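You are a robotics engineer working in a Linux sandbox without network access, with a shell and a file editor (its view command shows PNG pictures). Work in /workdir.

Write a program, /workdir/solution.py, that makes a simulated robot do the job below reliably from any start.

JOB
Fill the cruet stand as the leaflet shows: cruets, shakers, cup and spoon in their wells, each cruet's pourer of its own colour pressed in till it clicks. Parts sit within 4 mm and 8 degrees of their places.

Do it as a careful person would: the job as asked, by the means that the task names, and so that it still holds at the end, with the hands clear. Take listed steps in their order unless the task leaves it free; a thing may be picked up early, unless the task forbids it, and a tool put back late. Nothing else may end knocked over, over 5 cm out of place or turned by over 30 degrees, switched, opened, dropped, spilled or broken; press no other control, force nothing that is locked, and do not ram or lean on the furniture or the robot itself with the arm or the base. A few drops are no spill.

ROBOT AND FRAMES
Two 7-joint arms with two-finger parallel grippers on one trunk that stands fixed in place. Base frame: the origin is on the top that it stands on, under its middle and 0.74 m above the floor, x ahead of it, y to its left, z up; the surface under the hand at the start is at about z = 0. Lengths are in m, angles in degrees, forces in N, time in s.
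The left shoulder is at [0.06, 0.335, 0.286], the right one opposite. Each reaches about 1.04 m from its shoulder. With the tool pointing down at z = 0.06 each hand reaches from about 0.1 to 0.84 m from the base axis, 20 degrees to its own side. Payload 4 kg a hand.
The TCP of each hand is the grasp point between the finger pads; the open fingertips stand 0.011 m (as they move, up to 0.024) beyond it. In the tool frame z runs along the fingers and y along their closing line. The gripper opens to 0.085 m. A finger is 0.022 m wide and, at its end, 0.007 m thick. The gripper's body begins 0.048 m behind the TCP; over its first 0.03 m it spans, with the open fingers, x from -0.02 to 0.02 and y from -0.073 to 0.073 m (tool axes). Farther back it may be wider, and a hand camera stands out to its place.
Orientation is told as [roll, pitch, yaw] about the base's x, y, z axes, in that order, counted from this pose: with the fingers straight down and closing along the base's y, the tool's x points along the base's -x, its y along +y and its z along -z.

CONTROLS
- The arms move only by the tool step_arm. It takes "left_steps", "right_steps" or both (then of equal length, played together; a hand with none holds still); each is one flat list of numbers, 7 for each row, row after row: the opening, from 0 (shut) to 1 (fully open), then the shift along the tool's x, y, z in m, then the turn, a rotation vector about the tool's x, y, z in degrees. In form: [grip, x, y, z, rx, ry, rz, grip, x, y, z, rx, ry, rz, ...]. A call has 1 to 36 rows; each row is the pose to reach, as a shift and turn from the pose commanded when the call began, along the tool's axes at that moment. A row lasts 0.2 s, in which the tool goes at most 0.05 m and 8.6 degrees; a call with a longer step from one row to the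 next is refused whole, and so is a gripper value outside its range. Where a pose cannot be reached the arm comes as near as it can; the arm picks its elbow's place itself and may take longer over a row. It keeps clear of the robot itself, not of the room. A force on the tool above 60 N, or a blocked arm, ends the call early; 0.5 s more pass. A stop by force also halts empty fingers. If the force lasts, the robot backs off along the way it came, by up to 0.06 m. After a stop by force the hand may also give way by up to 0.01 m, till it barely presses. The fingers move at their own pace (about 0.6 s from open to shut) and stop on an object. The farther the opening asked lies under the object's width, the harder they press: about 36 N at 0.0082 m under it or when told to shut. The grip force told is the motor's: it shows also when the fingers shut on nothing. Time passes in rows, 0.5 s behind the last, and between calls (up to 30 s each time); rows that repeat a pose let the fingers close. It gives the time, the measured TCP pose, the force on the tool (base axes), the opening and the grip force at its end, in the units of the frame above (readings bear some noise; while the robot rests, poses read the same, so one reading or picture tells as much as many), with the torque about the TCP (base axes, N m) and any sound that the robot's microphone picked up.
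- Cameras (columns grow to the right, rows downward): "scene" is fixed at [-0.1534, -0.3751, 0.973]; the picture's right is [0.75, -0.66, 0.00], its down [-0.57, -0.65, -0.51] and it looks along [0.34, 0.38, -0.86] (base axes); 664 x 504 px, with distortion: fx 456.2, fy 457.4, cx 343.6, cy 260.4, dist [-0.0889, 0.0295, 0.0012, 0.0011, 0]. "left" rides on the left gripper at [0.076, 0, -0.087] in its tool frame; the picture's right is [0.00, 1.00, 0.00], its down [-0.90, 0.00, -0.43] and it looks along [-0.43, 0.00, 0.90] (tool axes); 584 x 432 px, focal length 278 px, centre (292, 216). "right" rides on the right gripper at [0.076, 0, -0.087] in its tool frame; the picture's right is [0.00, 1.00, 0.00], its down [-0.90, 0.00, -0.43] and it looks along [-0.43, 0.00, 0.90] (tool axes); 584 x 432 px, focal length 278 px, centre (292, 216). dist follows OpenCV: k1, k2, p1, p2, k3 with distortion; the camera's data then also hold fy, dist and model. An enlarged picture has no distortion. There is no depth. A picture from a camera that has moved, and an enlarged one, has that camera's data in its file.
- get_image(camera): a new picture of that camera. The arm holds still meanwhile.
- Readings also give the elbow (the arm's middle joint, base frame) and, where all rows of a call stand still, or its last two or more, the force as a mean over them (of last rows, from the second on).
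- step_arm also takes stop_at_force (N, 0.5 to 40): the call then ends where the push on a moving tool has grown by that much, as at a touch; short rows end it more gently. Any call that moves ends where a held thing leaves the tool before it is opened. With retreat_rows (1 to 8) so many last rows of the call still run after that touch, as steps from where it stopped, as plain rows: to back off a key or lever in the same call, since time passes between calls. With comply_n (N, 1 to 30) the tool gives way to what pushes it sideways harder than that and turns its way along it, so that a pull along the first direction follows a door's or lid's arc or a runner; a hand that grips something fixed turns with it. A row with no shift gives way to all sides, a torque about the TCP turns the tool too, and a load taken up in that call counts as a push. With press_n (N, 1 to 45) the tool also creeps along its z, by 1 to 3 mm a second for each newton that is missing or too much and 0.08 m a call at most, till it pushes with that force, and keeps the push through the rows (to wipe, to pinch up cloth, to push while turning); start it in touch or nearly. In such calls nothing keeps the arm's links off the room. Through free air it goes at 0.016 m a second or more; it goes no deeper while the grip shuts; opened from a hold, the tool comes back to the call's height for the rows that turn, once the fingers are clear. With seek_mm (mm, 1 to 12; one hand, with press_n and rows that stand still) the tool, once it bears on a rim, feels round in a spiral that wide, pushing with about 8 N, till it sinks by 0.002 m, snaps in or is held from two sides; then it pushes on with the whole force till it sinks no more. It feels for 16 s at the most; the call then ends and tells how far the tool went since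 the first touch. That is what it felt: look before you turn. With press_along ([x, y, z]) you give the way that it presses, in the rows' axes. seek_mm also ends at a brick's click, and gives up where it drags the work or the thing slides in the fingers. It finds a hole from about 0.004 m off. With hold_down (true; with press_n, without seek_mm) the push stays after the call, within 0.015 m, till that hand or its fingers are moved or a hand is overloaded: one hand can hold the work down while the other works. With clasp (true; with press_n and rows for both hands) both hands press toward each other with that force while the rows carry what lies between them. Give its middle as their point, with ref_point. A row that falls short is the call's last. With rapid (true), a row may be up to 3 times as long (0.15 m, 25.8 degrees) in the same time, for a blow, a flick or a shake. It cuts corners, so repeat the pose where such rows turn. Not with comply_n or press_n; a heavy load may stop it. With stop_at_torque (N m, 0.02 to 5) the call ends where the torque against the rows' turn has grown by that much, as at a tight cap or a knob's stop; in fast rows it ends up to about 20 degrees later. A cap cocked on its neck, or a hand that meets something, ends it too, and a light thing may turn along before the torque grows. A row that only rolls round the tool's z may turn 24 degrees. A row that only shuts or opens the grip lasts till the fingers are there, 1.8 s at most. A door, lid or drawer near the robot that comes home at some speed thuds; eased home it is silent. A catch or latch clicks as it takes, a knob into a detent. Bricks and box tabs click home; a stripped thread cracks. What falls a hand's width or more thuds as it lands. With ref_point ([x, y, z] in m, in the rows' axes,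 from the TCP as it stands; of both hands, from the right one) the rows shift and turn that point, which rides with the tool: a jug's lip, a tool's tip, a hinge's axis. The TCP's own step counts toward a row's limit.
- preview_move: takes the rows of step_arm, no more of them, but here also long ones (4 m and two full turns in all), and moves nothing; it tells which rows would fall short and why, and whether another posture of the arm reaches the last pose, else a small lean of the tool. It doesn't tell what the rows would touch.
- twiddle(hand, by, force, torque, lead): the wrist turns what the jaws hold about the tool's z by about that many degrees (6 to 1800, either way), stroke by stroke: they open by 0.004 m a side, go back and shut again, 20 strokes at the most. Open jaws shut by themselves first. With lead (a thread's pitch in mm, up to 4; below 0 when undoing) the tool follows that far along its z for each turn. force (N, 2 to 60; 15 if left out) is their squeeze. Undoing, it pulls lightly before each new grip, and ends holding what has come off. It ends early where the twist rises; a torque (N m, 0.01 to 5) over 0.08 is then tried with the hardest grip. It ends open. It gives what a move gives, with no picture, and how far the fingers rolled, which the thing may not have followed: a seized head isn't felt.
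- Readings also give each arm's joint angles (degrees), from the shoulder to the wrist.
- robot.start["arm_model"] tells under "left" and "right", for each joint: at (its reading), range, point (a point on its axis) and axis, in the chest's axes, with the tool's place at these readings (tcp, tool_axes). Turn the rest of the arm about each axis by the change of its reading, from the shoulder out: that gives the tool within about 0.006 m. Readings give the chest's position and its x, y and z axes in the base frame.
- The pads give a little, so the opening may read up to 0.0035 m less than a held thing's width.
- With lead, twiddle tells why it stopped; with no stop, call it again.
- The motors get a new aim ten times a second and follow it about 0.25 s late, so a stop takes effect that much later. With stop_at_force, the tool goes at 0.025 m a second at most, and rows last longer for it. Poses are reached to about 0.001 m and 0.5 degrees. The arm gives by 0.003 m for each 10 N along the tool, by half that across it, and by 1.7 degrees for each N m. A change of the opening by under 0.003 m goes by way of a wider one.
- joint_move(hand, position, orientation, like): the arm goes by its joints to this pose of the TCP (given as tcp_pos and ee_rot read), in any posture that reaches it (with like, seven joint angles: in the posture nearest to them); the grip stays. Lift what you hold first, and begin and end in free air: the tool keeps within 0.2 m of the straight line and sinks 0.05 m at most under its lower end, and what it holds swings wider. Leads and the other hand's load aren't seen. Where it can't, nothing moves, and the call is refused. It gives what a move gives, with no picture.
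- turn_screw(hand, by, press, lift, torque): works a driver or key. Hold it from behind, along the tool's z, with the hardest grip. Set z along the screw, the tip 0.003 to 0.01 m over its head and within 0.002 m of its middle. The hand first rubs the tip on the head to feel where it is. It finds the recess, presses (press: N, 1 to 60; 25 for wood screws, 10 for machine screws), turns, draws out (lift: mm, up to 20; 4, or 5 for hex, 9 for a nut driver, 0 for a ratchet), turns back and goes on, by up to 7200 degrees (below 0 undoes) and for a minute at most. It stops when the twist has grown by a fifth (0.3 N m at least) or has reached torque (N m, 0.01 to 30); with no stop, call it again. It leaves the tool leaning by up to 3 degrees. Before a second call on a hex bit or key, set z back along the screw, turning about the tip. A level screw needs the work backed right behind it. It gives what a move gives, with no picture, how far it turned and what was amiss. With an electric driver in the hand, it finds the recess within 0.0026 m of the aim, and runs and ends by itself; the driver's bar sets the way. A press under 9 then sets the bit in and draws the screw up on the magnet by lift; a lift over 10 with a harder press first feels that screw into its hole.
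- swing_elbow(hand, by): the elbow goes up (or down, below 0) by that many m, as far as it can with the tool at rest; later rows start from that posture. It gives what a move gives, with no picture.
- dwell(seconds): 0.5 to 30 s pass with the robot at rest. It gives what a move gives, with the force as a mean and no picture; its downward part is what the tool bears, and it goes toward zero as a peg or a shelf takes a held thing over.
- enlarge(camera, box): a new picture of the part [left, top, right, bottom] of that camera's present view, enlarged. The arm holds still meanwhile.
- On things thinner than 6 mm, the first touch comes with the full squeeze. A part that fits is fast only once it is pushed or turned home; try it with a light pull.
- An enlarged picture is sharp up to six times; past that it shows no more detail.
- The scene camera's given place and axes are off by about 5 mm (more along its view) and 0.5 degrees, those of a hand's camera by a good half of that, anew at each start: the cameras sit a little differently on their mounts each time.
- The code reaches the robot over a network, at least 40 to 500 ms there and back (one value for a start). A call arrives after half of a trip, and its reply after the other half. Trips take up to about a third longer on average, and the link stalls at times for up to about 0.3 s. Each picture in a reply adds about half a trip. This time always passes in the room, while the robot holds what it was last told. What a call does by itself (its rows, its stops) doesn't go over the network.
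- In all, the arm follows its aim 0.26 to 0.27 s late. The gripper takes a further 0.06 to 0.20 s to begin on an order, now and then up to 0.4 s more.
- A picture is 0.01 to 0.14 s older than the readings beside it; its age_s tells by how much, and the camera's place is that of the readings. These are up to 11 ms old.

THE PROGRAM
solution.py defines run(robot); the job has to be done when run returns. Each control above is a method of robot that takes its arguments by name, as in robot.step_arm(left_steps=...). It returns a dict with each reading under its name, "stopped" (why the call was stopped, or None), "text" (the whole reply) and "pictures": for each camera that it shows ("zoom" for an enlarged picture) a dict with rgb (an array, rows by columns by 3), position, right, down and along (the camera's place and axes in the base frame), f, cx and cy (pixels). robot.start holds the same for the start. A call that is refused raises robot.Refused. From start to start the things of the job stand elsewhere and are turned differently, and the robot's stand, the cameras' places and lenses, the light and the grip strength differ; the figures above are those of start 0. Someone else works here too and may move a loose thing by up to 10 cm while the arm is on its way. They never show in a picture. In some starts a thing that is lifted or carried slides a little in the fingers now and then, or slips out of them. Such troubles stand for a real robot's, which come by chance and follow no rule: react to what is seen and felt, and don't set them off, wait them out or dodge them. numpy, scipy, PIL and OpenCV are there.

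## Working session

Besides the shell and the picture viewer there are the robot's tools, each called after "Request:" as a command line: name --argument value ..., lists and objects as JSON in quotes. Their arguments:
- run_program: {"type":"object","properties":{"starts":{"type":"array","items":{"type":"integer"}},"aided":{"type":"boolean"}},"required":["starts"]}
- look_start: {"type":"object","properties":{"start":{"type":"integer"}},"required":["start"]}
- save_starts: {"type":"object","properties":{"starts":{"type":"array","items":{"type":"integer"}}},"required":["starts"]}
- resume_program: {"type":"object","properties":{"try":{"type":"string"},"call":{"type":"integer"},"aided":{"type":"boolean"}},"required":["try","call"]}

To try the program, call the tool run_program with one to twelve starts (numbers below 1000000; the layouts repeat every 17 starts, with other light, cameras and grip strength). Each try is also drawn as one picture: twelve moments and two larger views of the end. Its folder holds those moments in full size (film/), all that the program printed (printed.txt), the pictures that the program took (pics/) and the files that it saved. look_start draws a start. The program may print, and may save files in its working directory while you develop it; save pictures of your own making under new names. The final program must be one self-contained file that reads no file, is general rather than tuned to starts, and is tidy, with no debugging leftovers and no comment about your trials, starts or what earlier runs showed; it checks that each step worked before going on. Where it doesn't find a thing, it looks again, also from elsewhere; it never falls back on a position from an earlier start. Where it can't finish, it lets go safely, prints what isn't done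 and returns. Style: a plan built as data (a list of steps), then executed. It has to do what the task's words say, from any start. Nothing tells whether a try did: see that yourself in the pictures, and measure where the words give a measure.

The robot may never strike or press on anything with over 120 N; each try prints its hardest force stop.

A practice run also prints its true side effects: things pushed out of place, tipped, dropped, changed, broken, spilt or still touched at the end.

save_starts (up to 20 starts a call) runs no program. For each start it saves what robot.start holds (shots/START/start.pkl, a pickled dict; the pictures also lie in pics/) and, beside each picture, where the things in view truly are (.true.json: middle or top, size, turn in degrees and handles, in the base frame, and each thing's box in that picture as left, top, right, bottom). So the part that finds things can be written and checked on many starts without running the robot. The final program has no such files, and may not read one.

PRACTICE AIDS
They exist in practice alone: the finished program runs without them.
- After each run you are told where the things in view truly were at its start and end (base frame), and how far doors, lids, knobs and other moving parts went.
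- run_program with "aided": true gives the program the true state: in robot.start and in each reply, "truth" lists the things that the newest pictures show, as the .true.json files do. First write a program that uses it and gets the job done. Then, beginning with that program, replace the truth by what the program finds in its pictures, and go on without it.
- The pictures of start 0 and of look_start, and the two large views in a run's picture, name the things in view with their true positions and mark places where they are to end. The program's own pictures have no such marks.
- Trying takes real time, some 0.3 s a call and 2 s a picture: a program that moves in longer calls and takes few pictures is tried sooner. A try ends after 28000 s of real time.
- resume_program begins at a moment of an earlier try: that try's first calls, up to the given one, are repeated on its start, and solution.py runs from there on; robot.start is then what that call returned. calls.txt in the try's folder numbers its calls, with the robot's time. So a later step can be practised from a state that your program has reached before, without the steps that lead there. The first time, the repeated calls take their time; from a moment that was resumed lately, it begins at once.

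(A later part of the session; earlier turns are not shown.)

View /workdir/runs/020_start38/film.png

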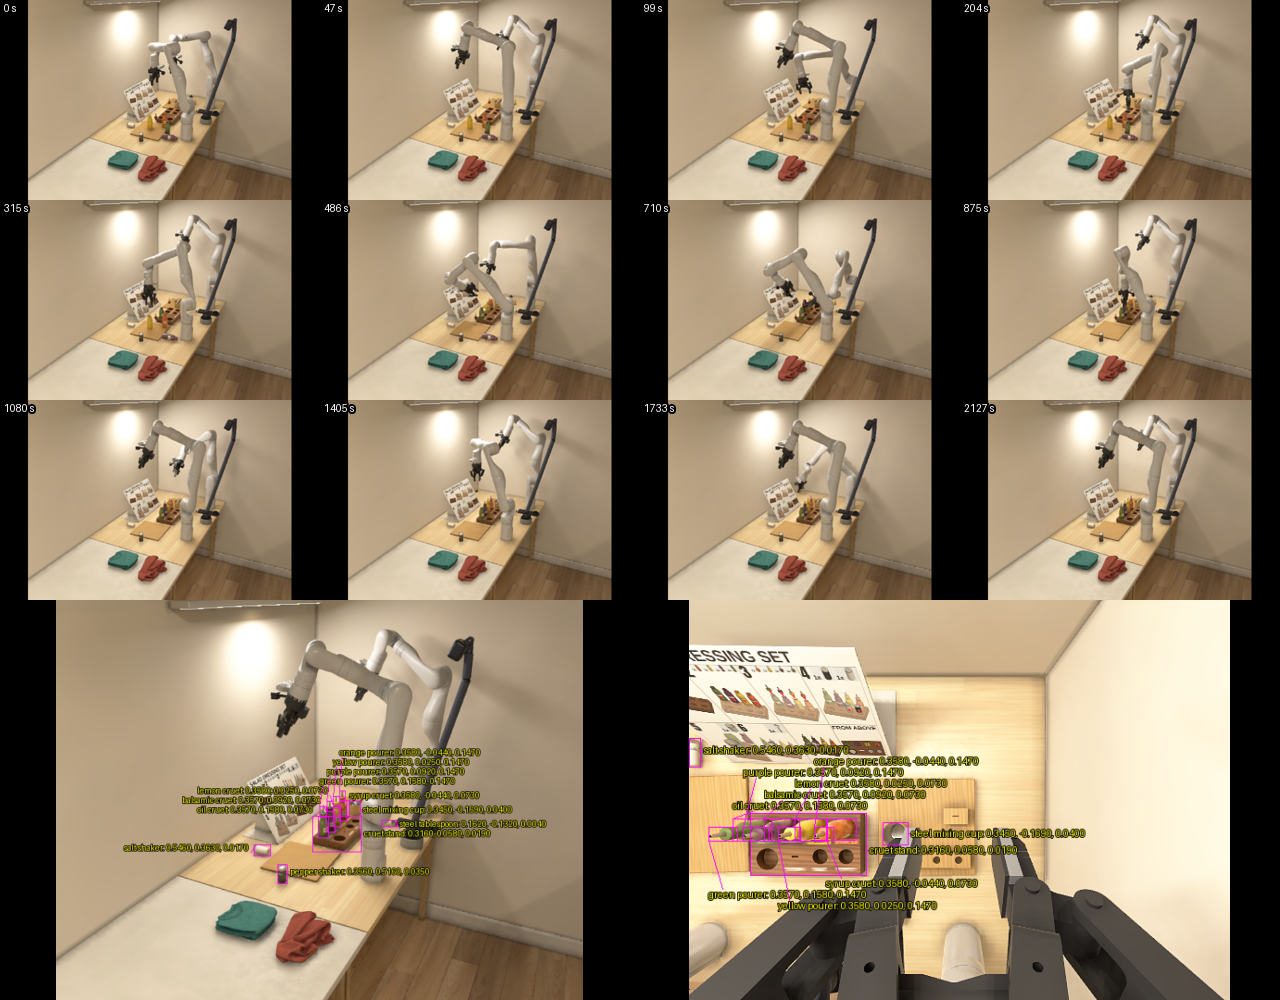

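```bash
cd /workdir && cat dev/p7_plan.py
```

```text
# ---------------------------------------------------------------- choosing grasps and viewpoints

# Where a shape may be held, in mm and degrees: the height on its axis, its width there, how far the
# fingertips go past that point, the slants of the tool from the axis, and a cost.
HOLDS = {
    CRUET: [(112, 26.2, 9, (0,), 0), (112, 26.2, 9, (15,), 1.5), (113, 26.2, 7, (30, 45), 2),
            (62, 44, 11, (45, 60, 75, 90, 105, 125), 1.5)],
    POURER: [(22, 26.8, 6.5, (0,), 0), (22, 26.8, 6.5, (15,), 0.3), (22, 26.8, 5, (30,), 0.6), (22.5, 26.8, 3.5, (45,), 1),
             (27, 26.8, 6, (60, 75), 0.8), (26, 26.8, 6, (90,), 0.8), (26, 26.8, 3, (60, 90), 2.5),
             (46, 7.6, 5, (0, 30, 60, 90), 7), (20, 26.8, 4, (120, 150), 1)],
    SHAKER: [(54, 35, 12, (0, 15), 0), (50, 35, 8, (30, 60, 75, 90), 0.2), (50, 35, 6, (45,), 0.3),
             (25, 35, 6, (90, 110), 1.5), (20, 35, 7, (135,), 1)],
    CUP: [(52, 57.6, 14, (0, 15), 0), (51, 57.6, 11, (30, 45, 60, 75, 90), 0.3), (18, 50, 10, (110, 135), 1)],
    SPOON: [(69, 14, 1, (45,), 0), (70, 14, 2.5, (52,), 0), (71, 14, 4, (60,), 0), (74, 14, 6.5, (75, 90), 0),
            (69, 14, 6, (45, 60), -0.5), (65, 14, 1, (37,), 0), (60, 14, 0, (30,), 0.5), (52, 14, -3.5, (24,), 4),
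            (74, 14, 3, (110, 130), 0), (45, 14, 4, (75, 90), 1), (45, 14, 1, (110,), 1), (45, 14, -3, (130,), 2),
            (74, 14, 2.5, (90,), 2), (22, 14, 1, (60, 90, 120), 4),
            (110.5, 45, 8, (0, 15, 30, 45, 60, 90), 9), (110.5, 45, 3.5, (60, 90), 10)],
}
# The same for a spoon that is awkward to get at, each with the turns that take the tool round the spoon.
ODD_SPOON_HOLDS = [
    (turn(EZ, [180]), [(32, 14, -1.5, (90,), 0), (45, 14, -1.5, (90,), 1), (110.5, 45, -1.5, (90,), 6)]),
    (turn(EZ, [-20, 20]), [(height, 14, 1, (60, 90, 120), 12) for height in (22, 48, 70)]),
    (turn(EY, [-36, -18, 18, 36]), [(110.5, 45, 6, (55, 90, 125), 12)]),
]
FINGER_ROOM, RELEASE_ROOM = 12 * MM, 9 * MM
BACK_OFF, LIFT = 50 * MM, 50 * MM
EASY, HOPELESS = 10, 60
ROLLS = frame(0 * EX, turn(EZ, np.arange(0, 360, 15)))
ATTITUDES = np.vstack([(turn(EZ, side) @ turn(EY, lean) @ turn(EZ, -side)) @ turn(EZ, np.arange(0, 360, 30)) @ DOWN
                       for lean, side in [(0, 0), *itertools.product((14, 28, 42, 56), range(0, 360, 30))]])
MEETINGS = flat(0.36, 0, np.arange(0, 360, 30), 0.25)
Pick = collections.namedtuple("Pick", "cost arm grasp posture rest relayed", defaults=[None, False])
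Place = collections.namedtuple("Place", "cost goal posture")


def grasps(shape):
    """Tool poses in a part's frame; a round part's may be rolled about its axis."""
    groups = [([np.eye(3)], HOLDS[shape])] + ODD_SPOON_HOLDS * (shape is SPOON)
    for spins, holds in groups:
        for spin, (height, width, bite, slants, cost) in itertools.product(spins, holds):
            for slant, flip in itertools.product(slants, (0, 180)):
                tool = frame(EZ * height * MM, spin @ turn(EZ, -90) @ turn(EY, slant) @ DOWN @ turn(EZ, flip))
                yield Grasp(tool @ frame(EZ * (bite * MM - fingertip(width * MM))), width * MM, cost)


def backed(tool, distance=BACK_OFF):
    return tool @ frame(-EZ * distance)


def rolled(shape, pose):
    """The poses in which a part looks the same, but for a label."""
    return pose[None] if shape is SPOON else pose @ ROLLS


class Planner:
    """Chooses how a part is taken and put, by the room that hand and arm have."""

    def __init__(self, room, arms, failures=()):
        self.room, self.arms, self.failures = room, arms, failures
        self.detours = collections.Counter()

    def hand_costs(self, tools, sweeps):
        """The cost of each tool pose, by its slant and by the tightest of some (poses, spheres, things)."""
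        costs = (angle(tools[:, :3, 2], -EZ) / 50) ** 2
        gaps = np.where(costs < 3.4, 1.0, -1.0)
        for poses, spheres, things in sweeps:
            if (alive := gaps > 0).any():
                gaps[alive] = np.minimum(gaps[alive], self.room.hand_gaps(poses[alive], spheres, things))
        return np.where(gaps > 0, costs + (np.maximum(7 - gaps / MM, 0) / 3) ** 2 + 2 * np.maximum(2 - gaps / MM, 0), np.inf)

    def pick_costs(self, part, grasp):
        """The grasp at every roll that the part allows, and what each costs."""
        up = part.pose[2, :3]
        rolls = rolled(part.shape, flat(0, 0, 0 if part.shape is SPOON else np.degrees(np.arctan2(up[1], up[0]))))
        tools, others = part.pose @ rolls @ grasp.tool, self.room.without(part.name)
        shut, spread = hand_beads(grasp.width), hand_beads(grasp.width + FINGER_ROOM)
        costs = self.hand_costs(tools, [(tools, shut, others)] + [(backed(tools, d), spread, others) for d in (0, 0.025, BACK_OFF)]
                                + [(shifted(tools, EZ * rise), shut, others) for rise in (LIFT / 2, LIFT)])
        if part.shape is CRUET:
            costs += (norm(tools[:, :2, 3] - part.centre[:2]) / (25 * MM)) ** 2
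        for failed in self.failures:
            costs += 4 * ((norm(tools[:, :3, 3] - failed[:3, 3]) < 10 * MM) & (angle(tools[:, :3, 2], failed[:3, 2]) < 12)
                          & (np.abs(tools[:, :3, 1] @ failed[:3, 1]) > 0.9))
        return rolls @ grasp.tool, costs

    def place_costs(self, part, grasp, goal, mates):
        """The goal at every roll that the part allows, and what it costs to put the part there in this grasp."""
        goals = rolled(part.shape, goal)
        tools = goals @ grasp.tool
        others = self.room.without(part.name, *(set(mates) - {"stand"}))
        strangers = self.room.without(part.name, *mates)
        column = np.vstack([part.at(goal).skin + EZ * rise for rise in (3 * MM, LIFT / 2, LIFT)])
        if clearance(column, strangers).min() < 2 * MM:
            return goals, np.full(len(goals), np.inf)
        shut, spread = hand_beads(grasp.width), hand_beads(grasp.width + RELEASE_ROOM)
        return goals, self.hand_costs(tools, [(backed(tools, d), spread, others) for d in (0, 0.025, BACK_OFF)]
                                      + [(shifted(tools, EZ * rise), shut, others) for rise in (0, LIFT / 2, LIFT)])

    @staticmethod
    def cheapest(costs, solve, count=4):
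        """Of the first few workable choices by these costs, the cheapest in all: (cost, index, posture)."""
        solved = ((costs[i] + found[0], i, found[1]) for i in np.argsort(costs)[:np.isfinite(costs).sum()] if (found := solve(i)))
        return min(itertools.islice(solved, count), key=lambda entry: entry[0], default=None)

    def pick(self, arm, part, grasp, tools, costs):
        others = self.room.without(part.name)

        def solve(i):
            tool = part.pose @ tools[i]
            return arm.posture_for([backed(tool), tool, shifted(tool, EZ * LIFT)], others)

        best = self.cheapest(costs, solve)
        return best and Pick(best[0], arm, grasp._replace(tool=tools[best[1]]), best[2])

    def place(self, arm, part, grasp, goals, costs, near=None, partner_body=None):
        others = self.room.without(part.name)

        def solve(i):
            tool = goals[i] @ grasp.tool
            return arm.posture_for([shifted(tool, EZ * LIFT), tool, backed(tool)], others, near, partner_body)

        best = self.cheapest(costs, solve)
        return best and Place(best[0], goals[best[1]], best[2])

    def transfer(self, part, goal, mates, picks):
        """The best pick after which the part can be put at the goal, or None; picks remembers work done."""
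        best = None
        for dear in (False, True):
            choices = []
            for number, grasp in enumerate(grasps(part.shape)):
                if (grasp.cost > 5) != dear or best and best.cost < grasp.cost + 3:
                    continue
                if number not in picks:
                    picks[number] = self.pick_costs(part, grasp)
                if np.isfinite(picks[number][1]).any():
                    places = self.place_costs(part, grasp, goal, mates)
                    choices.append((grasp.cost + picks[number][1].min() + places[1].min(), number, grasp, places))
            for (least, number, grasp, places), arm in itertools.product(sorted(choices), self.arms):
                if least + 2 > (best.cost if best else 1e9):
                    break
                if (number, arm) not in picks:
                    picks[number, arm] = self.pick(arm, part, grasp, *picks[number])
                if (pick := picks[number, arm]) and (place := self.place(arm, part, grasp, *places, pick.posture)):
                    if not best or grasp.cost + pick.cost + place.cost < best.cost:
                        best = pick._replace(cost=grasp.cost + pick.cost + place.cost)
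        return best

    def all_picks(self, part):
        """The picks of a part, whatever is to be done with it, the best first."""
        picks = [pick._replace(cost=pick.cost + grasp.cost) for grasp in grasps(part.shape) for arm in self.arms
                 if (pick := self.pick(arm, part, grasp, *self.pick_costs(part, grasp)))]
        return sorted(picks, key=lambda pick: pick.cost)

    def turning(self, part, goal):
        """The best pick by which a part can be turned where it sits, and its poses on the way; or None.

        Where no hand can turn it all the way to the goal, a share of the way will do.
        """
        others = self.room.without(part.name)
        for share, pick in itertools.product((1, 0.5, 0.25, 0.12), self.all_picks(part)):
            way = between(part.pose, goal, np.linspace(0, share, 25))
            tools = way[::3] @ pick.grasp.tool
            tools = np.array([backed(tools[0]), *tools, backed(tools[-1])])
            if (self.room.hand_gaps(tools, hand_beads(pick.grasp.width + RELEASE_ROOM), others).min() > 0
                    and (found := pick.arm.posture_for(tools, others))):
                return pick._replace(posture=found[1]), way
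        return None

    def meeting(self, giver, part, hold, goal, mates):
        """The pick by which the other hand takes a part for the goal, and where the giver holds it out; or None."""
        taker, things, choices = giver.partner, self.room.without(part.name), []
        holding = placed(hold.tool, hand_capsules(hold.width))
        for grasp in grasps(part.shape):
            spheres = hand_beads(grasp.width + FINGER_ROOM)
            points = carry(np.array([backed(grasp.tool, d) for d in (0, 0.025, BACK_OFF)]), spheres[:, :3])
            if (capsule_gaps(points, holding) - spheres[:, 3]).min() < 8 * MM:
                continue
            place = self.place(taker, part, grasp, *self.place_costs(part, grasp, goal, mates), None, giver.parked_body)
            for pose in MEETINGS if place else ():
                offer, tool = pose @ hold.tool, pose @ grasp.tool
                if (given := giver.posture_for([offer, backed(offer, 0.1)], things)) and (taken := taker.posture_for(
                        [backed(tool, 0.1), tool], things, place.posture, giver.kinematics.capsules(given[1]))):
                    cost = grasp.cost + place.cost + (given[0] + taken[0]) / 2
                    choices.append((Pick(cost, taker, grasp, taken[1]), offer, given[1]))
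        return min(choices, key=lambda choice: choice[0].cost, default=None)

    def relay(self, part, goal, mates):
        """The best pick after which the other hand can take the part over and put it at the goal, or None."""
        picks = (pick._replace(cost=pick.cost + meeting[0].cost, relayed=True) for pick in self.all_picks(part)
                 if (meeting := self.meeting(pick.arm, part, pick.grasp, goal, mates)))
        return min(itertools.islice(picks, 8), key=lambda pick: pick.cost, default=None)

    def way(self, part, goal, mates, later=None):
        """The best pick towards the goal, with the rest or the change of hands that it needs if any, or None.

        With a later planner, the part is only set aside for now, to where that one can take it from.
        """
        picks, ways = {}, []
        if not later and (pick := self.transfer(part, goal, mates, picks)):
            if pick.cost < EASY:
                return pick
            ways.append(pick)
        if not later and part.shape is SPOON and (pick := self.relay(part, goal, mates)):
            ways.append(pick)
        for rest in self.rests(part):
            if first := self.transfer(part, rest, [], picks):
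                second = (later or self).transfer(part.at(rest), goal, mates, {})
                cost = first.cost + (second.cost if second else HOPELESS + 2) + 6 * self.detours[part.name] - 2
                ways.append(first._replace(cost=cost, rest=rest))
                if len(ways) > 20 or second and second.cost < EASY - 3 + len(ways) / 2:
                    break
        return min(ways, key=lambda way: way.cost, default=None)

    def tug(self, part):
        """An arm, its posture, and its tool poses to draw a cornered part into the open by a fingertip; or None."""
        others, spheres = self.room.without(part.name), hand_beads(0)
        walls = [thing for thing in others if thing.shape is not BOARD]
        top = part.skin[np.argmax(part.skin[:, 2] - norm((part.skin - part.centre)[:, :2]) / 4)]
        pulls = ring(16) * 50 * MM
        trails = part.skin + EZ * 3 * MM + pulls[:, None, None] * np.linspace(0, 1, 5)[:, None, None]
        gaps = np.minimum(self.room.gaps(trails, others), capsule_gaps(trails, self.room.fixtures)).min(2)
        ends = (part.skin + pulls[:, None]) * [1, 1, 0] + EZ * (part.low[2] + 15 * MM)
        scope = np.minimum(np.minimum(self.room.gaps(ends + EZ * 0.04, walls), capsule_gaps(ends, self.room.fixtures)), 0.05).mean(1)
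        costs = norm((part.centre + pulls - [0.38, 0, 0])[:, :2] * [2, 1]) - 3 * scope
        costs[gaps.min(1) < np.minimum(gaps[:, 0], 0) - MM] = np.inf
        tools = backed(frame(top, ATTITUDES), fingertip(0))
        for pull, arm in itertools.product(pulls[np.argsort(costs)[:np.isfinite(costs).sum()]], self.arms):
            ways = shifted(tools[:, None], np.array([EZ * 30 * MM, 0 * pull, pull, pull + EZ * 30 * MM]))
            if best := self.cheapest(self.hand_costs(tools, [(ways[:, i], spheres, others) for i in range(4)]),
                                     lambda i: arm.posture_for(ways[i], others)):
                return arm, best[2], ways[best[1]]
        return None

    def rests(self, part, tipping=False):
        """Poses in which the part may be set down at a free spot, the upright ones first; or ones that it tips from."""
        others = self.room.without(part.name)
        obstacles = [thing for thing in others if thing.shape not in (BOARD, DRYING_BOARD)]
        spots = grid(np.arange(0.14, 0.56, 0.02), np.arange(-0.36, 0.5, 0.02), [0])
        foot = ring(8) * (70 * MM if part.shape is SPOON else 30 * MM)
        floors = ground(spots[:, None] + np.vstack([foot, foot / 2]), others)
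        spots[:, 2] = floors[:, 0]
        headroom = self.room.gaps(spots + EZ * 0.09, others) + clearance(spots + EZ * 0.09, obstacles)
        costs = norm((spots[:, :2] - [0.38, np.clip(part.centre[1], -0.25, 0.25)]) * [1.5, 1]) - 4 * headroom
        crowded = clearance(spots[:, None] + EZ * 25 * MM + foot, obstacles).min(1) < 20 * MM
        costs[(np.ptp(floors, axis=1) > 0) | (floors[:, 0] > 15 * MM) | crowded] = np.inf
        chosen = []
        while len(chosen) < 5 and np.isfinite(costs).any():
            chosen.append(spots[costs.argmin()])
            costs[norm(spots - chosen[-1]) < 0.11] = np.inf
        if tipping:
            groups = [leaning((tilt,), 45, roll) for tilt in (70, 110, 45, 20) for roll in (0, 180)]
        elif part.shape is SPOON:
            groups = [leaning((82.2,), 30), leaning((90,), 90, 180)]
        else:
            groups = [np.eye(3)[None], leaning((84.5 if part.shape is CUP else 90,), 45)]
        for spins, spot in itertools.product(groups, chosen):
            for spin in spins:
                guess = part.at(frame(spot, spin) @ frame(-part.shape.centre))
                yield shifted(guess.pose, EZ * (spot[2] - guess.skin[:, 2].min()))


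SIGHT = unit([-0.24, 0, 1])


def towards(direction):
    """A wish for viewpoint: to look from this direction."""
    return lambda tools, sights: (angle(sights, -direction) / 12) ** 2


def viewpoint(arm, target, points, distance, earlier, slope, wish=None):
    """A tool pose and posture from which the camera shows the points well, unlike the earlier views, or None."""
    spins, farther = np.vstack([ATTITUDES] * 2), np.repeat([0, 1], len(ATTITUDES))
    sights = spins @ SIGHT
    eyes = target - (distance * (1 + 0.3 * farther))[:, None] * sights
    tools = frame(eyes - spins @ arm.lens.mount[:3, 3], spins)
    things, partner = arm.room.without(), arm.partner
    hiders = [thing for thing in things if thing.distance(target[None])[0] > 3 * MM]
    bodies = np.vstack([arm.room.fixtures] + [partner.body(hand=hand_capsules(partner.width))] * (partner.load is not None))
    costs = (norm(tools[:, :3, 3] - arm.tool[:3, 3]) / 0.25 + ((angle(sights, -EZ) - slope) / 15) ** 2 + 1.5 * farther
             + angle(spins[:, :, 0], arm.tool[:3, 0]) / 70 + angle(spins[:, :, 2], -EZ) / 40)
    for view in earlier:
        costs += (np.maximum(42 - angle(sights, target - view.pose[:3, 3]), 0) / 10) ** 2
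    costs += wish(tools, sights) if wish else 0
    costs[~arm.kinematics.may_reach(tools)] = np.inf
    for batch in np.array_split(np.flatnonzero(np.isfinite(costs)), 16):
        probes = points[:, None] + (eyes[batch, None] - points)[:, :, None] * np.geomspace(0.015, 0.7, 16)[:, None]
        costs[batch] += 8 * ((clearance(probes, hiders, MM) < 0) | (capsule_gaps(probes, bodies) < 0)).any(2).mean(1)
    spheres = arm.spheres()

    def solve(i):
        return arm.room.hand_gaps(tools[i], spheres, things) > 22 * MM and arm.posture_for([tools[i]], things)

    best = Planner.cheapest(costs, solve)
    return best and (tools[best[1]], best[2])
```

```bash
cd /workdir && sed -n 1,330p dev/p8_job.py
```

```text
# ---------------------------------------------------------------- the job

POURERS = {tone + " pourer": cruet for cruet, tone in CRUETS.items()}
SHAKERS = ["salt shaker", "pepper shaker"]
ORDER = [*CRUETS, *POURERS, *SHAKERS, "cup", "spoon"]
PLAN = [
    ("survey", ORDER),
    ("make_room", ORDER),
    ("seat", CRUETS),
    ("face_labels", CRUETS),
    ("seat", POURERS),
    ("seat", SHAKERS),
    ("seat", ["cup"]),
    ("seat", ["spoon"]),
    ("inspect", ORDER),
]

# Tool places as x, y, z and forward lean.
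PARKS = {"left": (0.40, 0.40, 0.56, 25), "right": (0.40, -0.32, 0.56, 25)}
OVERVIEWS = {"left": [(0.48, 0.45, 0.43, 0), (0.33, 0.5, 0.42, 15), (0.33, 0.15, 0.42, 15), (0.48, 0.08, 0.43, 0)],
             "right": [(0.48, -0.32, 0.43, 0), (0.33, -0.34, 0.42, 15), (0.33, -0.12, 0.42, 15), (0.48, -0.05, 0.43, 0)]}
PLUG, WELL_DEPTH = 14 * MM, (STAND_TOP - WELL_FLOOR) * MM
LABEL_SLACK, LEAN_SLACK = 4, 2.8
STRICTNESS = {CRUET: 1.2, POURER: 1.2, SHAKER: 1.2, CUP: 1, SPOON: 1.55}
TAPS = 1.4 * MM * np.array([(0, 0), (0, 1), (0, -1), (1, 0), (-1, 0), (0, 2), (0, -2), (1, 1), (-1, 1), (1, -1), (-1, -1)])
TRIES, PATIENCE = 10, 5000


def overhead(x, y, z, lean, yaw=180):
    return frame((x, y, z), turn(EY, -lean) @ turn(EZ, yaw) @ DOWN)


class Job:
    """The steps of the plan, and what they know of the table."""

    def __init__(self, robot):
        self.room, self.readings = Room(), dict(robot.start)
        self.things = self.room.things
        self.arms = [Arm(robot, hand, self.readings, self.room) for hand in HANDS]
        for arm, partner in zip(self.arms, self.arms[::-1]):
            arm.partner, arm.parked_body = partner, np.repeat(arm.body()[:1], 2, 0)
        for arm in self.arms:
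            tool = overhead(*PARKS[arm.hand])
            arm.parking = tool, arm.posture_for([tool], [])[1]
            arm.parked_body = arm.body(arm.parking[1])
        self.furniture, parts = all_things()
        self.parts = {part.name: part for part in parts}
        self.planner = Planner(self.room, self.arms, [])
        self.seated, self.label_errors, self.doubts = set(), {}, []
        self.rounds = self.straightenings = 0

    # ---- where things belong

    def seat_of(self, name, things=None):
        """The pose that a part is to end in, and the things that it goes into."""
        things = things or self.things
        if cruet := POURERS.get(name):
            pose = things[cruet].pose if cruet in things else self.seat_of(cruet, things)[0]
            return pose @ frame(EZ * (CRUET.height - PLUG)), [cruet]
        x, y = np.array(WELLS.get(name, SLOT)[:2]) * MM
        return things["stand"].pose @ flat(x, y, 0, WELL_FLOOR * MM), ["stand"]

    def contents(self):
        """The names of the parts that are in the stand, or nearly so."""
        return [name for name in ORDER
                if name in self.things and apart(self.things[name].pose, self.seat_of(name)[0])[0] < 0.016]

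    def loose(self, *excepted):
        return [thing for thing in self.room.without(*self.contents(), *excepted) if thing.name in self.parts]

    def forget(self, name):
        self.things.pop(name, None)
        self.seated.discard(name)

    def later(self, name):
        """A planner for the table as it will be when this part's turn comes, and the part's seat."""
        room = copy.copy(self.room)
        room.things = dict(self.things)
        for earlier in ORDER[:ORDER.index(name)]:
            room.things[earlier] = self.parts[earlier].at(self.seat_of(earlier, room.things)[0])
        return Planner(room, self.arms, self.planner.failures), self.seat_of(name, room.things)

    # ---- looking

    def overview(self):
        """Pictures of the whole table by both hands; each round takes them from other places."""
        ahead, lower, yaw = [(0, 0, 180), (-0.04, 0.07, 140), (0.03, 0.05, 220)][self.rounds % 3]
        self.rounds += 1
        views = []
        for arm in sorted(self.arms, key=lambda arm: arm.parked):
            for x, y, z, lean in OVERVIEWS[arm.hand]:
                tool = overhead(x + ahead, y, z - lower, lean, yaw)
                if found := arm.posture_for([tool], self.room.without()):
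                    arm.travel(tool, found[1])
                    views.append(arm.picture())
        return views

    def view_from(self, arms, thing, distance, earlier=(), slope=28, wish=None):
        """Bring the first of these arms that can to a good place for looking at a thing."""
        points = 0.8 * thing.skin[::len(thing.skin) // 14 + 1] + 0.2 * thing.centre
        points[:, 2] = np.maximum(points[:, 2], ground(points, self.room.without()) + 6 * MM)
        for arm in arms * 2:
            with contextlib.suppress(NoWay):
                if spot := viewpoint(arm, thing.centre, points, distance, earlier, slope, wish):
                    arm.travel(*spot)
                    return arm
        raise NoWay(f"no place to look at the {thing.name} from")

    def nearest_arms(self, thing):
        """The arms with an empty hand, the handier one for this thing first."""
        return sorted((arm for arm in self.arms if arm.load is None),
                      key=lambda arm: abs(norm((thing.centre - arm.kinematics.shoulder)[:2]) - 0.35) + 0.2 * arm.parked)

    def balance(self, views, points, tone=0, doubt=1):
        """Learn how each camera shows colours, from points whose tone is known."""
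        for arm in self.arms:
            colours = [colour(sample(view.rgb, view.project(points)))[view.sees(points)] for view in views if view.lens is arm.lens]
            arm.lens.balance(np.median(np.vstack(colours), 0) - tone, doubt)

    def calibrate(self, views):
        """Learn from the stand how each camera sits on its hand and how it shows colours."""
        for arm in sorted(self.arms, key=lambda arm: arm.parked):
            for yaw, distance in ((180, 0.44), (90, 0.32), (-90, 0.35)):
                self.view_from([arm], self.things["stand"], distance,
                               wish=lambda tools, _: angle(tools[:, :3, 0], turn(EZ, yaw) @ -EX) / 8)
                views.append(arm.picture())
        self.things["stand"] = calibrated(find_furniture(self.things["stand"], views, [], self.room.bounds)[1], views)
        for view in views:
            view.mask()
        wood = grid(np.linspace(-130, 130, 40), [-70, -12, -8, 72], [STAND_TOP + 0.5]) * MM
        self.balance(views, carry(self.things["stand"].pose, wood))

    def furnish(self, views, furniture):
        """Find these large things; whether they all show plainly."""
        plain = True
        for thing in furniture:
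            worth, self.things[thing.name] = find_furniture(thing, views, self.room.without(thing.name), self.room.bounds)
            plain &= worth > FAINT
        return plain

    def search(self, names, views, phantoms=()):
        """Find these parts anywhere on the table, but not where the phantoms are."""
        for name in names:
            self.forget(name)
        found = find_parts([self.parts[name] for name in names], views, [*self.room.without(), *phantoms],
                           self.room.around(0 * EX, 1.0))
        self.things.update((part.name, part) for part in found)

    def check_stand(self, views):
        """Bring the stand and what is in it up to date; where it does not show, it is sought anew."""
        old, contents = self.things["stand"], self.contents()
        others = self.room.without("stand", *contents)

        def filled(pose):
            return [self.things[name].at(pose @ inverse(old.pose) @ self.things[name].pose) for name in contents]

        def fitted(pose, freedom, reaches):
            stand = fit(old.at(pose), views, freedom, reaches, others + filled(pose))
            return support(stand, views, others + filled(stand.pose)), stand

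        worth, stand = fitted(old.pose, leeway(3, 0, 0, 1), NEAR_SEARCH)
        if worth < CLEAR:
            views = []
            with contextlib.suppress(NoWay):
                for _ in range(2):
                    views.append(self.view_from(self.nearest_arms(old), old, 0.4, views).picture())
            guesses = [old.pose, *find_furniture(old, views, others, self.room.bounds)[1].pose @ flat(0, 0, np.array([0, 180]))]
            worth, stand = by_worth(fitted(pose, leeway(8, 0, 0, 3), WIDE_SEARCH)
                                    for pose in guesses if apart(pose, old.pose)[1] < 60)
        if worth > FAINT:
            self.things.update((thing.name, thing) for thing in [stand, *filled(stand.pose)])

    def sitting(self, name, views):
        """The part in its seat if the pictures show it there, else None."""
        goal, others, found = self.seat_of(name)[0], self.room.without(name), [(FAINT, None)]
        if name == "spoon":
            spins, freedom = turn(EX, [-4.8, -2.4, 0]), leeway(1, 0.1, 1.5, 4)
        else:
            spins, freedom = turn(EZ, [heading(self.things[name].pose) - heading(goal)]), leeway(1.5, 2, 2, 0)
        for pose in goal @ frame(0 * EX, spins):
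            ideal = self.parts[name].at(pose)
            part = fit(ideal, views, freedom, NEAR_SEARCH[1:], others)
            if norm(part.centre - ideal.centre) < 3.5 * MM and apart(part.pose, pose)[1] < 7:
                found.append((support(part, views, others), part))
        return by_worth(found)[1]

    def refresh(self, views, near):
        """Bring the loose neighbours of a part up to date."""
        for thing in self.loose(near.name):
            others = self.room.without(thing.name)
            good = [view for view in views if view.sees(thing.skin).mean() > 0.8]
            if norm(thing.centre - near.centre) < 0.2 and len(good) > 1:
                worth, found = settle(thing, good, others)
                if worth < CLEAR:
                    worth, found = by_worth([(worth, found), find_part(thing, views, others, self.room.around(thing.centre, 0.14))])
                if worth > CLEAR:
                    self.things[thing.name] = found

    def find_label(self, cruet, views, others):
        """The cruet turned as its label tells; where that is not plain, it is looked at from the label's side."""
        for _ in range(2):
            cruet, plainness = labelled(cruet, views, others)
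            if plainness > 0.35 or cruet.pose[2, 1] > 0.5:
                return cruet
            arm = self.view_from(self.nearest_arms(cruet), cruet, 0.26, views, 48, towards(0.9 * EZ - cruet.pose[:3, 1]))
            views = views + [arm.picture(cruet.skin)]
        return labelled(cruet, views, others)[0]

    def look_closely(self, name):
        """Pictures that show the part plainly, which is then known where it is; or none."""
        views, strictness = [], STRICTNESS[self.parts[name].shape]
        for needed in (None, CLEAR, 0.24, 0.18):
            arm = self.view_from(self.nearest_arms(self.things[name]), self.things[name], 0.26, views)
            views = views[-4:] + [arm.picture(), arm.picture(self.things[name].skin, 1.8)]
            if needed is None:
                continue
            if good := [view for view in views[::2] if view.sees(self.things["stand"].skin).mean() > 0.7]:
                self.check_stand(good)
            part, seat, others = self.things[name], self.seat_of(name)[0], self.room.without(name)
            guesses = [part]
            if norm((part.centre - seat[:3, 3])[:2]) < 0.04:
                if found := self.sitting(name, views):
                    self.things[name] = found
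                    return views
                guesses.append(part.at(shifted(seat, EZ * 8 * MM)))
            worth, found = by_worth(polish(guess, views, others) for guess in guesses)
            if worth < CLEAR + 0.08:
                worth, found = by_worth([(worth, found), find_part(part, views, others, self.room.around(part.centre, 0.16))])
            if worth > FAINT * strictness:
                self.things[name] = found
            if worth > needed * strictness and norm(found.centre - part.centre) < 0.02:
                if found.shape is CRUET:
                    self.things[name] = self.find_label(found, views, others)
                self.refresh(views[::2], found)
                self.room.bounds[1, 0] = max(self.room.bounds[1, 0], found.high[0])
                return views
        return []

    def look(self, name):
        """Pictures of a part from close by; where it is not found, the whole table and then its seat are searched."""
        phantoms = []
        for attempt in range(4):
            if attempt == 3:
                self.things[name] = self.parts[name].at(self.seat_of(name)[0])
            elif attempt or name not in self.things:
                self.search([name], self.overview(), phantoms[1:])
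            if name in self.things:
                phantoms.append(self.things[name])
                if views := self.look_closely(name):
                    return views
        self.forget(name)
        raise Mishap(f"the {name} is not to be found")

    # ---- handling

    def measure_load(self, arm):
        """Find how the load sits in the fingers by both hands' cameras; the other hand's wide pictures."""
        held, tool = arm.held, arm.tool
        close, wide = [arm.picture(held.skin, 1.6)], []
        for _ in range(2 if held.shape is SPOON else 1):
            with contextlib.suppress(NoWay):
                watcher = self.view_from([arm.partner], held, 0.3, close, 55,
                                         lambda _, sights: ((np.abs(sights @ tool[:3, 1]) - 0.6) / 0.25) ** 2)
                close.append(watcher.picture(held.skin, 1.7))
                wide.append(watcher.picture())
        pads = carry(tool, EZ[None] * (fingertip(arm.width) - 5 * MM))[0]
        held = in_fingers(held, tool, pads, close, self.room.without())
        arm.load = held.at(inverse(tool) @ held.pose)
        return wide

    def close_on(self, arm, part, grasp, dig=0):
        """Reach for a part from close by, a little deeper if there is room for that, and shut the fingers."""
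        tool = part.pose @ grasp.tool
        arm.arrive(backed(tool, BACK_OFF - 10 * MM))
        if not arm.move(backed(tool, dig / 2), pace=4 * MM, stop_at_force=5)["stopped"] and dig:
            arm.move(backed(tool, -dig), pace=0.6 * MM, stop_at_force=2.5)
        missed = local(tool, arm.tool[:3, 3])
        if reached := missed[2] > -3 * MM and norm(missed[:2]) < 3 * MM:
            arm.set_opening(0)
        if not reached or abs(arm.width - grasp.width) > 4.5 * MM:
            self.planner.failures.append(tool)
            arm.set_opening(grasp.width + FINGER_ROOM)
            arm.move(backed(arm.tool), pace=0.01)
            raise Mishap(f"the fingers missed the {part.name}")
        arm.load, arm.sounds = part.at(frame(-missed * [1, 0, 1]) @ inverse(grasp.tool)), []

    def grip(self, part, pick, views):
        """Go to a part, make sure that it is still there, and grip it."""
        arm, grasp, others = pick.arm, pick.grasp, self.room.without(part.name)
        arm.set_opening(grasp.width + FINGER_ROOM)
        arm.travel(backed(part.pose @ grasp.tool), pick.posture)
        view = arm.picture(part.skin, 1.5)
        found = fit(part, views + [view], leeway(1, 1, 1, 1), FINE_SEARCH, others)
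        if (support(found, [view], others) < 0.4 * support(found, views, others)
                and not any(norm(part.centre - doubt) < 3 * MM for doubt in self.doubts)):
            self.doubts.append(part.centre)
            raise Mishap(f"the {part.name} may have been moved")
        self.close_on(arm, found, grasp, 4.5 * MM * (part.shape is SPOON))
        self.forget(part.name)

    def take(self, part, pick, views):
        self.grip(part, pick, views)
        pick.arm.rise(LIFT)

    def hand_over(self, giver):
        """Pass the load to the other hand, which takes it from its other side."""
        for _ in range(3):
            if not (meeting := self.planner.meeting(giver, giver.load, giver.grasp, *self.seat_of(giver.load.name))):
                raise Mishap(f"no way to hand the {giver.load.name} over")
            (pick, *offer), planned = meeting, giver.load.pose
            giver.travel(*offer)
            self.measure_load(giver)
            if np.less(apart(planned, giver.load.pose), (8 * MM, 6)).all():
                break
        pick.arm.set_opening(pick.grasp.width + FINGER_ROOM)
        pick.arm.travel(backed(giver.held.pose @ pick.grasp.tool, 0.1), pick.posture)
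        self.close_on(pick.arm, giver.held, pick.grasp)
        giver.load = None
        giver.set_opening(giver.width + RELEASE_ROOM)
        giver.move(backed(giver.tool, 0.1))
        giver.park()
        return pick.arm

    def choose_place(self, arm, rest, to_seat, misses):
        """Where to put the load as it is now held: a place, and the things that it goes into there."""
        part, grasp = arm.load, arm.grasp

        def aside(poses):
```

```bash
cd /workdir && sed -n 330,645p dev/p8_job.py; tail -12 runs/020_start38/log.txt | cut -c1-200
```

```text
        def aside(poses):
            for pose in poses:
                for air in (0, 4 * MM)[:1 + (part.shape is SPOON)]:
                    goals, costs = self.planner.place_costs(part, grasp, shifted(pose, EZ * air), [])
                    if place := self.planner.place(arm, part, grasp, goals, costs):
                        return place, []
            return None

        goal, mates = self.seat_of(part.name)
        goals, costs = self.planner.place_costs(part, grasp, goal, mates)
        if part.shape is CRUET:
            twist = np.abs(wrap(heading(goals) - heading(goal)))
            costs = costs + 4 * (twist > 1) + twist / 20
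        seat = to_seat and self.planner.place(arm, part, grasp, goals, costs)
        if seat and misses < 2 and (rest is None or seat.cost < EASY):
            return seat, mates
        choice = (aside([] if rest is None else [rest]) or aside(self.planner.rests(arm.held)) or seat and (seat, mates)
                  or aside(self.planner.rests(arm.held, tipping=True)))
        if not choice:
            raise Mishap(f"no room to put the {part.name}")
        return choice

    def lower(self, arm, goal, depth):
        """Lower the load to a goal that lies so deep in its seat; whether it has come to rest there."""
        tool = goal @ inverse(arm.load.pose)
        plug, down = arm.load.name in POURERS and depth > 0, (tool[:3, :3].T @ -EZ).tolist()

        def touches(height, pace, force):
            return bool(arm.rise(tool[2, 3] + height - arm.tool[2, 3], pace, force)["stopped"])

        def deep():
            return arm.tool[2, 3] - tool[2, 3] < max(depth - 5 * MM, 8 * MM)

        arm.arrive(shifted(tool, EZ * (depth + 8 * MM)))
        if not depth:
            return touches(-25 * MM, 1.5 * MM, 4)
        if arm.load.shape is SPOON:
            width, top = arm.width, tool[2, 3] + depth
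            for aside in TAPS:
                arm.arrive(shifted(tool, EZ * (depth + 3 * MM) + goal[:3, :2] @ aside))
                if not touches(depth - 7 * MM, 0.6 * MM, 2.5):
                    return touches(-8 * MM, 1.2 * MM, 3) and deep()
                if abs(arm.width - width) > MM or arm.tool[2, 3] < top - 4 * MM:
                    break
                arm.rise(3 * MM)
            return False
        if not touches(-8 * MM, 2 * MM, 12 if plug else 5):
            return False
        if not deep() and "snap" not in arm.sounds:
            arm.rows(np.zeros((3, 6)), press_n=8, seek_mm=5, press_along=down)
            if not touches(-8 * MM, 2 * MM, 8):
                return False
        if plug and deep() and "snap" not in arm.sounds:
            arm.rows(np.zeros((8, 6)), press_n=22, press_along=down)
        return deep() or "snap" in arm.sounds

    def let_go(self, arm):
        part, arm.load = arm.held, None
        self.things[part.name] = part
        arm.set_opening(arm.width + RELEASE_ROOM)
        arm.move(backed(arm.tool), pace=8 * MM)

    def put(self, arm, rest, to_seat=True):
        """Put the load in its seat or, where that cannot be done as it is held, down; whether it is in its seat."""
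        name, misses = arm.load.name, 0
        for _ in range(8):
            place, mates = self.choose_place(arm, rest, to_seat, misses)
            hover, goal = shifted(place.goal @ inverse(arm.load.pose), EZ * LIFT), place.goal
            try:
                arm.travel(hover, place.posture)
            except NoWay:
                continue
            views = self.measure_load(arm)
            if mates:
                roll = inverse(self.seat_of(name)[0]) @ goal
                self.check_stand(views)
                goal = self.seat_of(name)[0] @ roll
            distance, turning = apart(hover, shifted(goal @ inverse(arm.load.pose), EZ * LIFT))
            if distance > 25 * MM or turning > 10 or np.isinf(self.planner.place_costs(arm.load, arm.grasp, goal, mates)[1][0]):
                continue
            if self.lower(arm, goal, 0 if not mates else PLUG if name in POURERS else WELL_DEPTH):
                self.let_go(arm)
                return bool(mates)
            arm.rise(hover[2, 3] - arm.tool[2, 3])
            misses += 1
        raise Mishap(f"the {name} could not be put down")

    def free_hands(self):
        """After a mishap: set down what is held, and lift the hands clear. A hand opens only after a touch."""
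        for arm in self.arms:
            for _ in range(3):
                with contextlib.suppress(Mishap):
                    if arm.load is not None:
                        self.put(arm, None, to_seat=False)
            with contextlib.suppress(Mishap):
                if arm.load is not None and arm.rise(-arm.held.low[2] - 10 * MM, 8 * MM, 4)["stopped"]:
                    self.let_go(arm)
                if arm.tool[2, 3] < 0.2:
                    arm.rise(40 * MM)

    def set_aside(self, name):
        """Move a part to a free spot from which it can be taken in its turn; whether there was a way."""
        views = self.look(name)
        planner, seat = self.later(name)
        if way := self.planner.way(self.things[name], *seat, planner):
            self.take(self.things[name], way, views)
            self.put(way.arm, way.rest, to_seat=False)
        return bool(way)

    def clear_round(self, things):
        """Set aside the nearest other loose thing by these; whether there was one."""
        points = np.vstack([thing.skin for thing in things])
        near = sorted((thing.distance(points).min(), thing.name) for thing in self.loose(things[0].name))
        return any(self.set_aside(neighbour) for distance, neighbour in near if distance < 0.1)

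    def draw_out(self, part):
        """Draw a part that cannot be gripped where it lies a little way into the open, with a fingertip on top of it."""
        if not (plan := self.planner.tug(part)):
            raise Mishap(f"no way to take the {part.name}")
        arm, posture, (above, start, end, _) = plan
        arm.set_opening(0)
        arm.travel(above, posture)
        if arm.rise(-40 * MM, 1.5 * MM, 3)["stopped"]:
            arm.rise(-1.5 * MM)
            arm.move(shifted(arm.tool, (end - start)[:3, 3]), pace=3 * MM, stop_at_force=15)
        arm.rise(30 * MM)

    def press_home(self, pourer, views):
        """Press a pourer that stands in its cruet from straight above."""
        if not (pick := next(iter(self.planner.all_picks(pourer)), None)):
            raise Mishap(f"no way to press the {pourer.name}")
        self.grip(pourer, pick, views)
        pick.arm.rows(np.zeros((12, 6)), press_n=35, press_along=(pick.arm.tool[:3, :3].T @ -EZ).tolist())
        self.let_go(pick.arm)
        self.confirm(pourer.name)

    def adjust(self, part, hinge, spin, views):
        """Turn a part where it sits, about a point: grip it, ease it off its floor, turn it and set it down."""
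        if not (plan := self.planner.turning(part, frame(hinge, spin) @ shifted(part.pose, -hinge))):
            raise Mishap(f"no way to turn the {part.name}")
        pick, way = plan
        self.grip(part, pick, views)
        tools = shifted(way @ inverse(part.pose) @ pick.arm.tool, EZ * 1.2 * MM)
        if not pick.arm.through(tools, stop_at_force=12)["stopped"]:
            pick.arm.arrive(tools[-1])
        pick.arm.rise(-6 * MM, 0.5 * MM, 2.5)
        self.let_go(pick.arm)

    def turn_label(self, cruet):
        """Turn a cruet in its well so that its label faces the front; one with a pourer is turned by that."""
        name = next((pourer for pourer in self.seated if POURERS.get(pourer) == cruet), cruet)
        views = self.look(name)
        if part := self.sitting(name, views):
            self.adjust(part, part.centre, turn(EZ, -self.label_errors[cruet]), views)
        self.confirm(name)

    def straighten(self, spoon, views):
        """Stand a spoon that has fallen back in its slot against the slot's back wall; whether it had fallen back."""
        seat = self.seat_of(spoon.name)[0]
        lean = 90 - angle(spoon.pose[:3, 2], seat[:3, 1])
        if abs(lean) < LEAN_SLACK or self.straightenings > 3:
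            return False
        self.straightenings += 1
        edge = seat[:3, 3] + seat[:3, :3] @ (0, np.sign(lean) * 2 * MM, WELL_DEPTH)
        self.adjust(spoon, edge, turn(seat[:3, 0], lean), views)
        return True

    def confirm(self, name):
        """Count a part as seated if the hands' cameras show it so from where they are."""
        skin = self.things[name].skin
        self.seated.discard(name)
        if part := self.sitting(name, [arm.picture(skin) for arm in self.arms if not arm.parked]):
            self.things[name] = part
            self.seated.add(name)

    def carry_in(self, part, views, may_wait):
        """Take a loose part to its seat, or a step nearer to it; False if it had better wait for others."""
        name, (goal, mates) = part.name, self.seat_of(part.name)
        way = self.planner.way(part, goal, mates)
        if may_wait and (way is None or way.cost > EASY):
            return False
        if (way is None or way.cost > HOPELESS) and self.clear_round([part.at(goal)] + [part] * (way is None)):
            return True
        if way is None:
            self.draw_out(part)
            return True
        self.take(part, way, views)
        self.planner.detours[name] += way.rest is not None
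        arm = self.hand_over(way.arm) if way.relayed else way.arm
        if self.put(arm, way.rest) and name != "spoon" and (name not in POURERS or "snap" in arm.sounds):
            self.confirm(name)
        return True

    def bring(self, name, may_wait):
        """Look at a part and do what is next to seat it; False if it had better wait for the others of its step."""
        views = self.look(name)
        part = self.things[name]
        if name in POURERS and name in self.contents() and angle(part.pose[:3, 2], EZ) < 12:
            self.press_home(part, views)
        elif name not in self.contents() or not self.sitting(name, views):
            return self.carry_in(part, views, may_wait)
        elif name != "spoon" or not self.straighten(part, views):
            self.seated.add(name)
        return True

    # ---- the steps

    def survey(self, names):
        """Find the table's ends, the furniture and the parts."""
        views, table = [], grid(np.linspace(0.1, 0.5, 30), np.linspace(-0.4, 0.45, 50), [0])
        for doubt in (2, 1.5, 3):
            views += self.overview()
            self.balance(views, table, np.mean(TONES["table"][:2], 0), doubt)
            self.room.bounds[:, 1] = table_ends(views)
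            self.things.clear()
            if self.furnish(views, self.furniture[:2]):
                break
        else:
            raise Mishap("the stand and its leaflet are not to be found")
        self.room.bounds[1, 0], self.room.unseen_height = self.things["leaflet"].high[0], 0.19
        self.calibrate(views)
        self.furnish(views, self.furniture[1:])
        self.room.bounds[1, 0] = self.things["leaflet"].high[0]
        self.search(names, views)
        for _ in range(2):
            if missing := [name for name in names if name not in self.things]:
                self.search(missing, self.overview())
        self.room.unseen_height = 0

    def make_room(self, names):
        """Set aside what lies on the stand, or so near it that it could not be taken once the stand fills."""
        for name in names:
            if name in self.things and self.things["stand"].distance(self.things[name].skin).min() < 0.08:
                planner, seat = self.later(name)
                way = planner.way(self.things[name], *seat)
                if way is None or way.cost > 2 * EASY or ground(self.things[name].skin, [self.things["stand"]]).any():
                    self.attempt(self.set_aside, name)

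    def seat(self, names):
        queue = collections.deque((name, 0) for name in names if name not in POURERS or POURERS[name] in self.seated)
        while queue:
            name, tries = queue.popleft()
            if name not in self.seated and tries < TRIES:
                waits = self.attempt(self.bring, name, tries == 0 and len(queue) > 0) is False
                (queue.append if waits else queue.appendleft)((name, tries + 1))

    def face_labels(self, names):
        """Read the labels from the stand's front, and turn each cruet whose label is turned away."""
        for rounds_left in range(5, -1, -1):
            self.attempt(self.read_labels, [name for name in names if name in self.seated])
            askew = [name for name, error in self.label_errors.items() if abs(error) > LABEL_SLACK and name in self.seated]
            if not askew or not rounds_left:
                return
            for name in askew:
                self.attempt(self.turn_label, name)
            self.seat(askew)

    def stand_views(self, sides):
        """Pictures of the stand and what is in it, from these directions of its own frame."""
        stand, views = self.things["stand"], []
        contents = np.vstack([self.things[name].skin for name in ("stand", *self.contents())])
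        for side in sides:
            way = stand.pose[:3, :3] @ unit(side)
            arm = self.view_from(self.nearest_arms(stand), stand.at(shifted(stand.pose, EZ * 0.05)), 0.3, views,
                                 angle(way, EZ), towards(way))
            views += [arm.picture(), arm.picture(contents, 1.05)]
        self.check_stand(views)
        return views

    def read_labels(self, names):
        views = self.stand_views([(-0.6, -1, 1), (0.6, -1, 1)])
        for name in names:
            cruet = self.find_label(self.sitting(name, views) or self.things[name], views, self.room.without(name))
            self.things[name] = cruet
            self.label_errors[name] = wrap(heading(cruet.pose) - heading(self.things["stand"].pose))

    def inspect(self, names):
        """Look the filled stand over, and put right what is not as it should be."""
        for _ in range(3):
            self.face_labels(CRUETS)
            if views := self.attempt(self.stand_views, [(-0.7, -1, 1.6), (0.7, -1, 1.6), (0, 1, 2)]):
                self.seated -= {name for name in self.seated if not self.sitting(name, views)}
                if self.seated == set(names):
                    return
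            self.seat([name for name in names if name not in self.seated])

    def attempt(self, action, *arguments):
        """Do something that may go wrong, unless time is up or a hand could not be freed."""
        if self.readings["clock"] > PATIENCE or any(arm.load is not None for arm in self.arms):
            return None
        try:
            return action(*arguments)
        except Mishap as mishap:
            print(mishap)
            self.free_hands()
            return None

    def finish(self):
        """Leave the hands empty and clear, and tell what is not done."""
        self.free_hands()
        for arm in self.arms:
            with contextlib.suppress(Mishap):
                arm.park()
        undone = [f"the {name} is not in its place" for name in ORDER if name not in self.seated]
        undone += [f"the label of the {name} is turned away" for name, error in self.label_errors.items() if abs(error) > 8]
        print("Not done: " + "; ".join(undone) + "." if undone else "The cruet stand is filled.")


def run(robot):
    job = Job(robot)
    try:
        for step, names in PLAN:
            getattr(job, step)(names)
    except Mishap as mishap:
        print(mishap)
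    job.finish()
2127.1 FINAL oil cruet 1.1 0 -1.0
2127.1 FINAL balsamic cruet 1.1 0 0.0
2127.1 FINAL lemon cruet 0.5 0 2.0
2127.1 FINAL syrup cruet 1.5 0 0.0
2127.1 FINAL green pourer 1.1 0 162.0
2127.1 FINAL purple pourer 1.1 0 -31.0
2127.1 FINAL yellow pourer 0.5 0 66.0
2127.1 FINAL orange pourer 1.5 0 -62.0
2127.1 FINAL salt shaker 430.0 90 1.0
2127.1 FINAL pepper shaker 562.5 0 -112.0
2127.1 FINAL cup 327.5 0 -159.0
2127.1 FINAL spoon 263.7 82 -141.0
```

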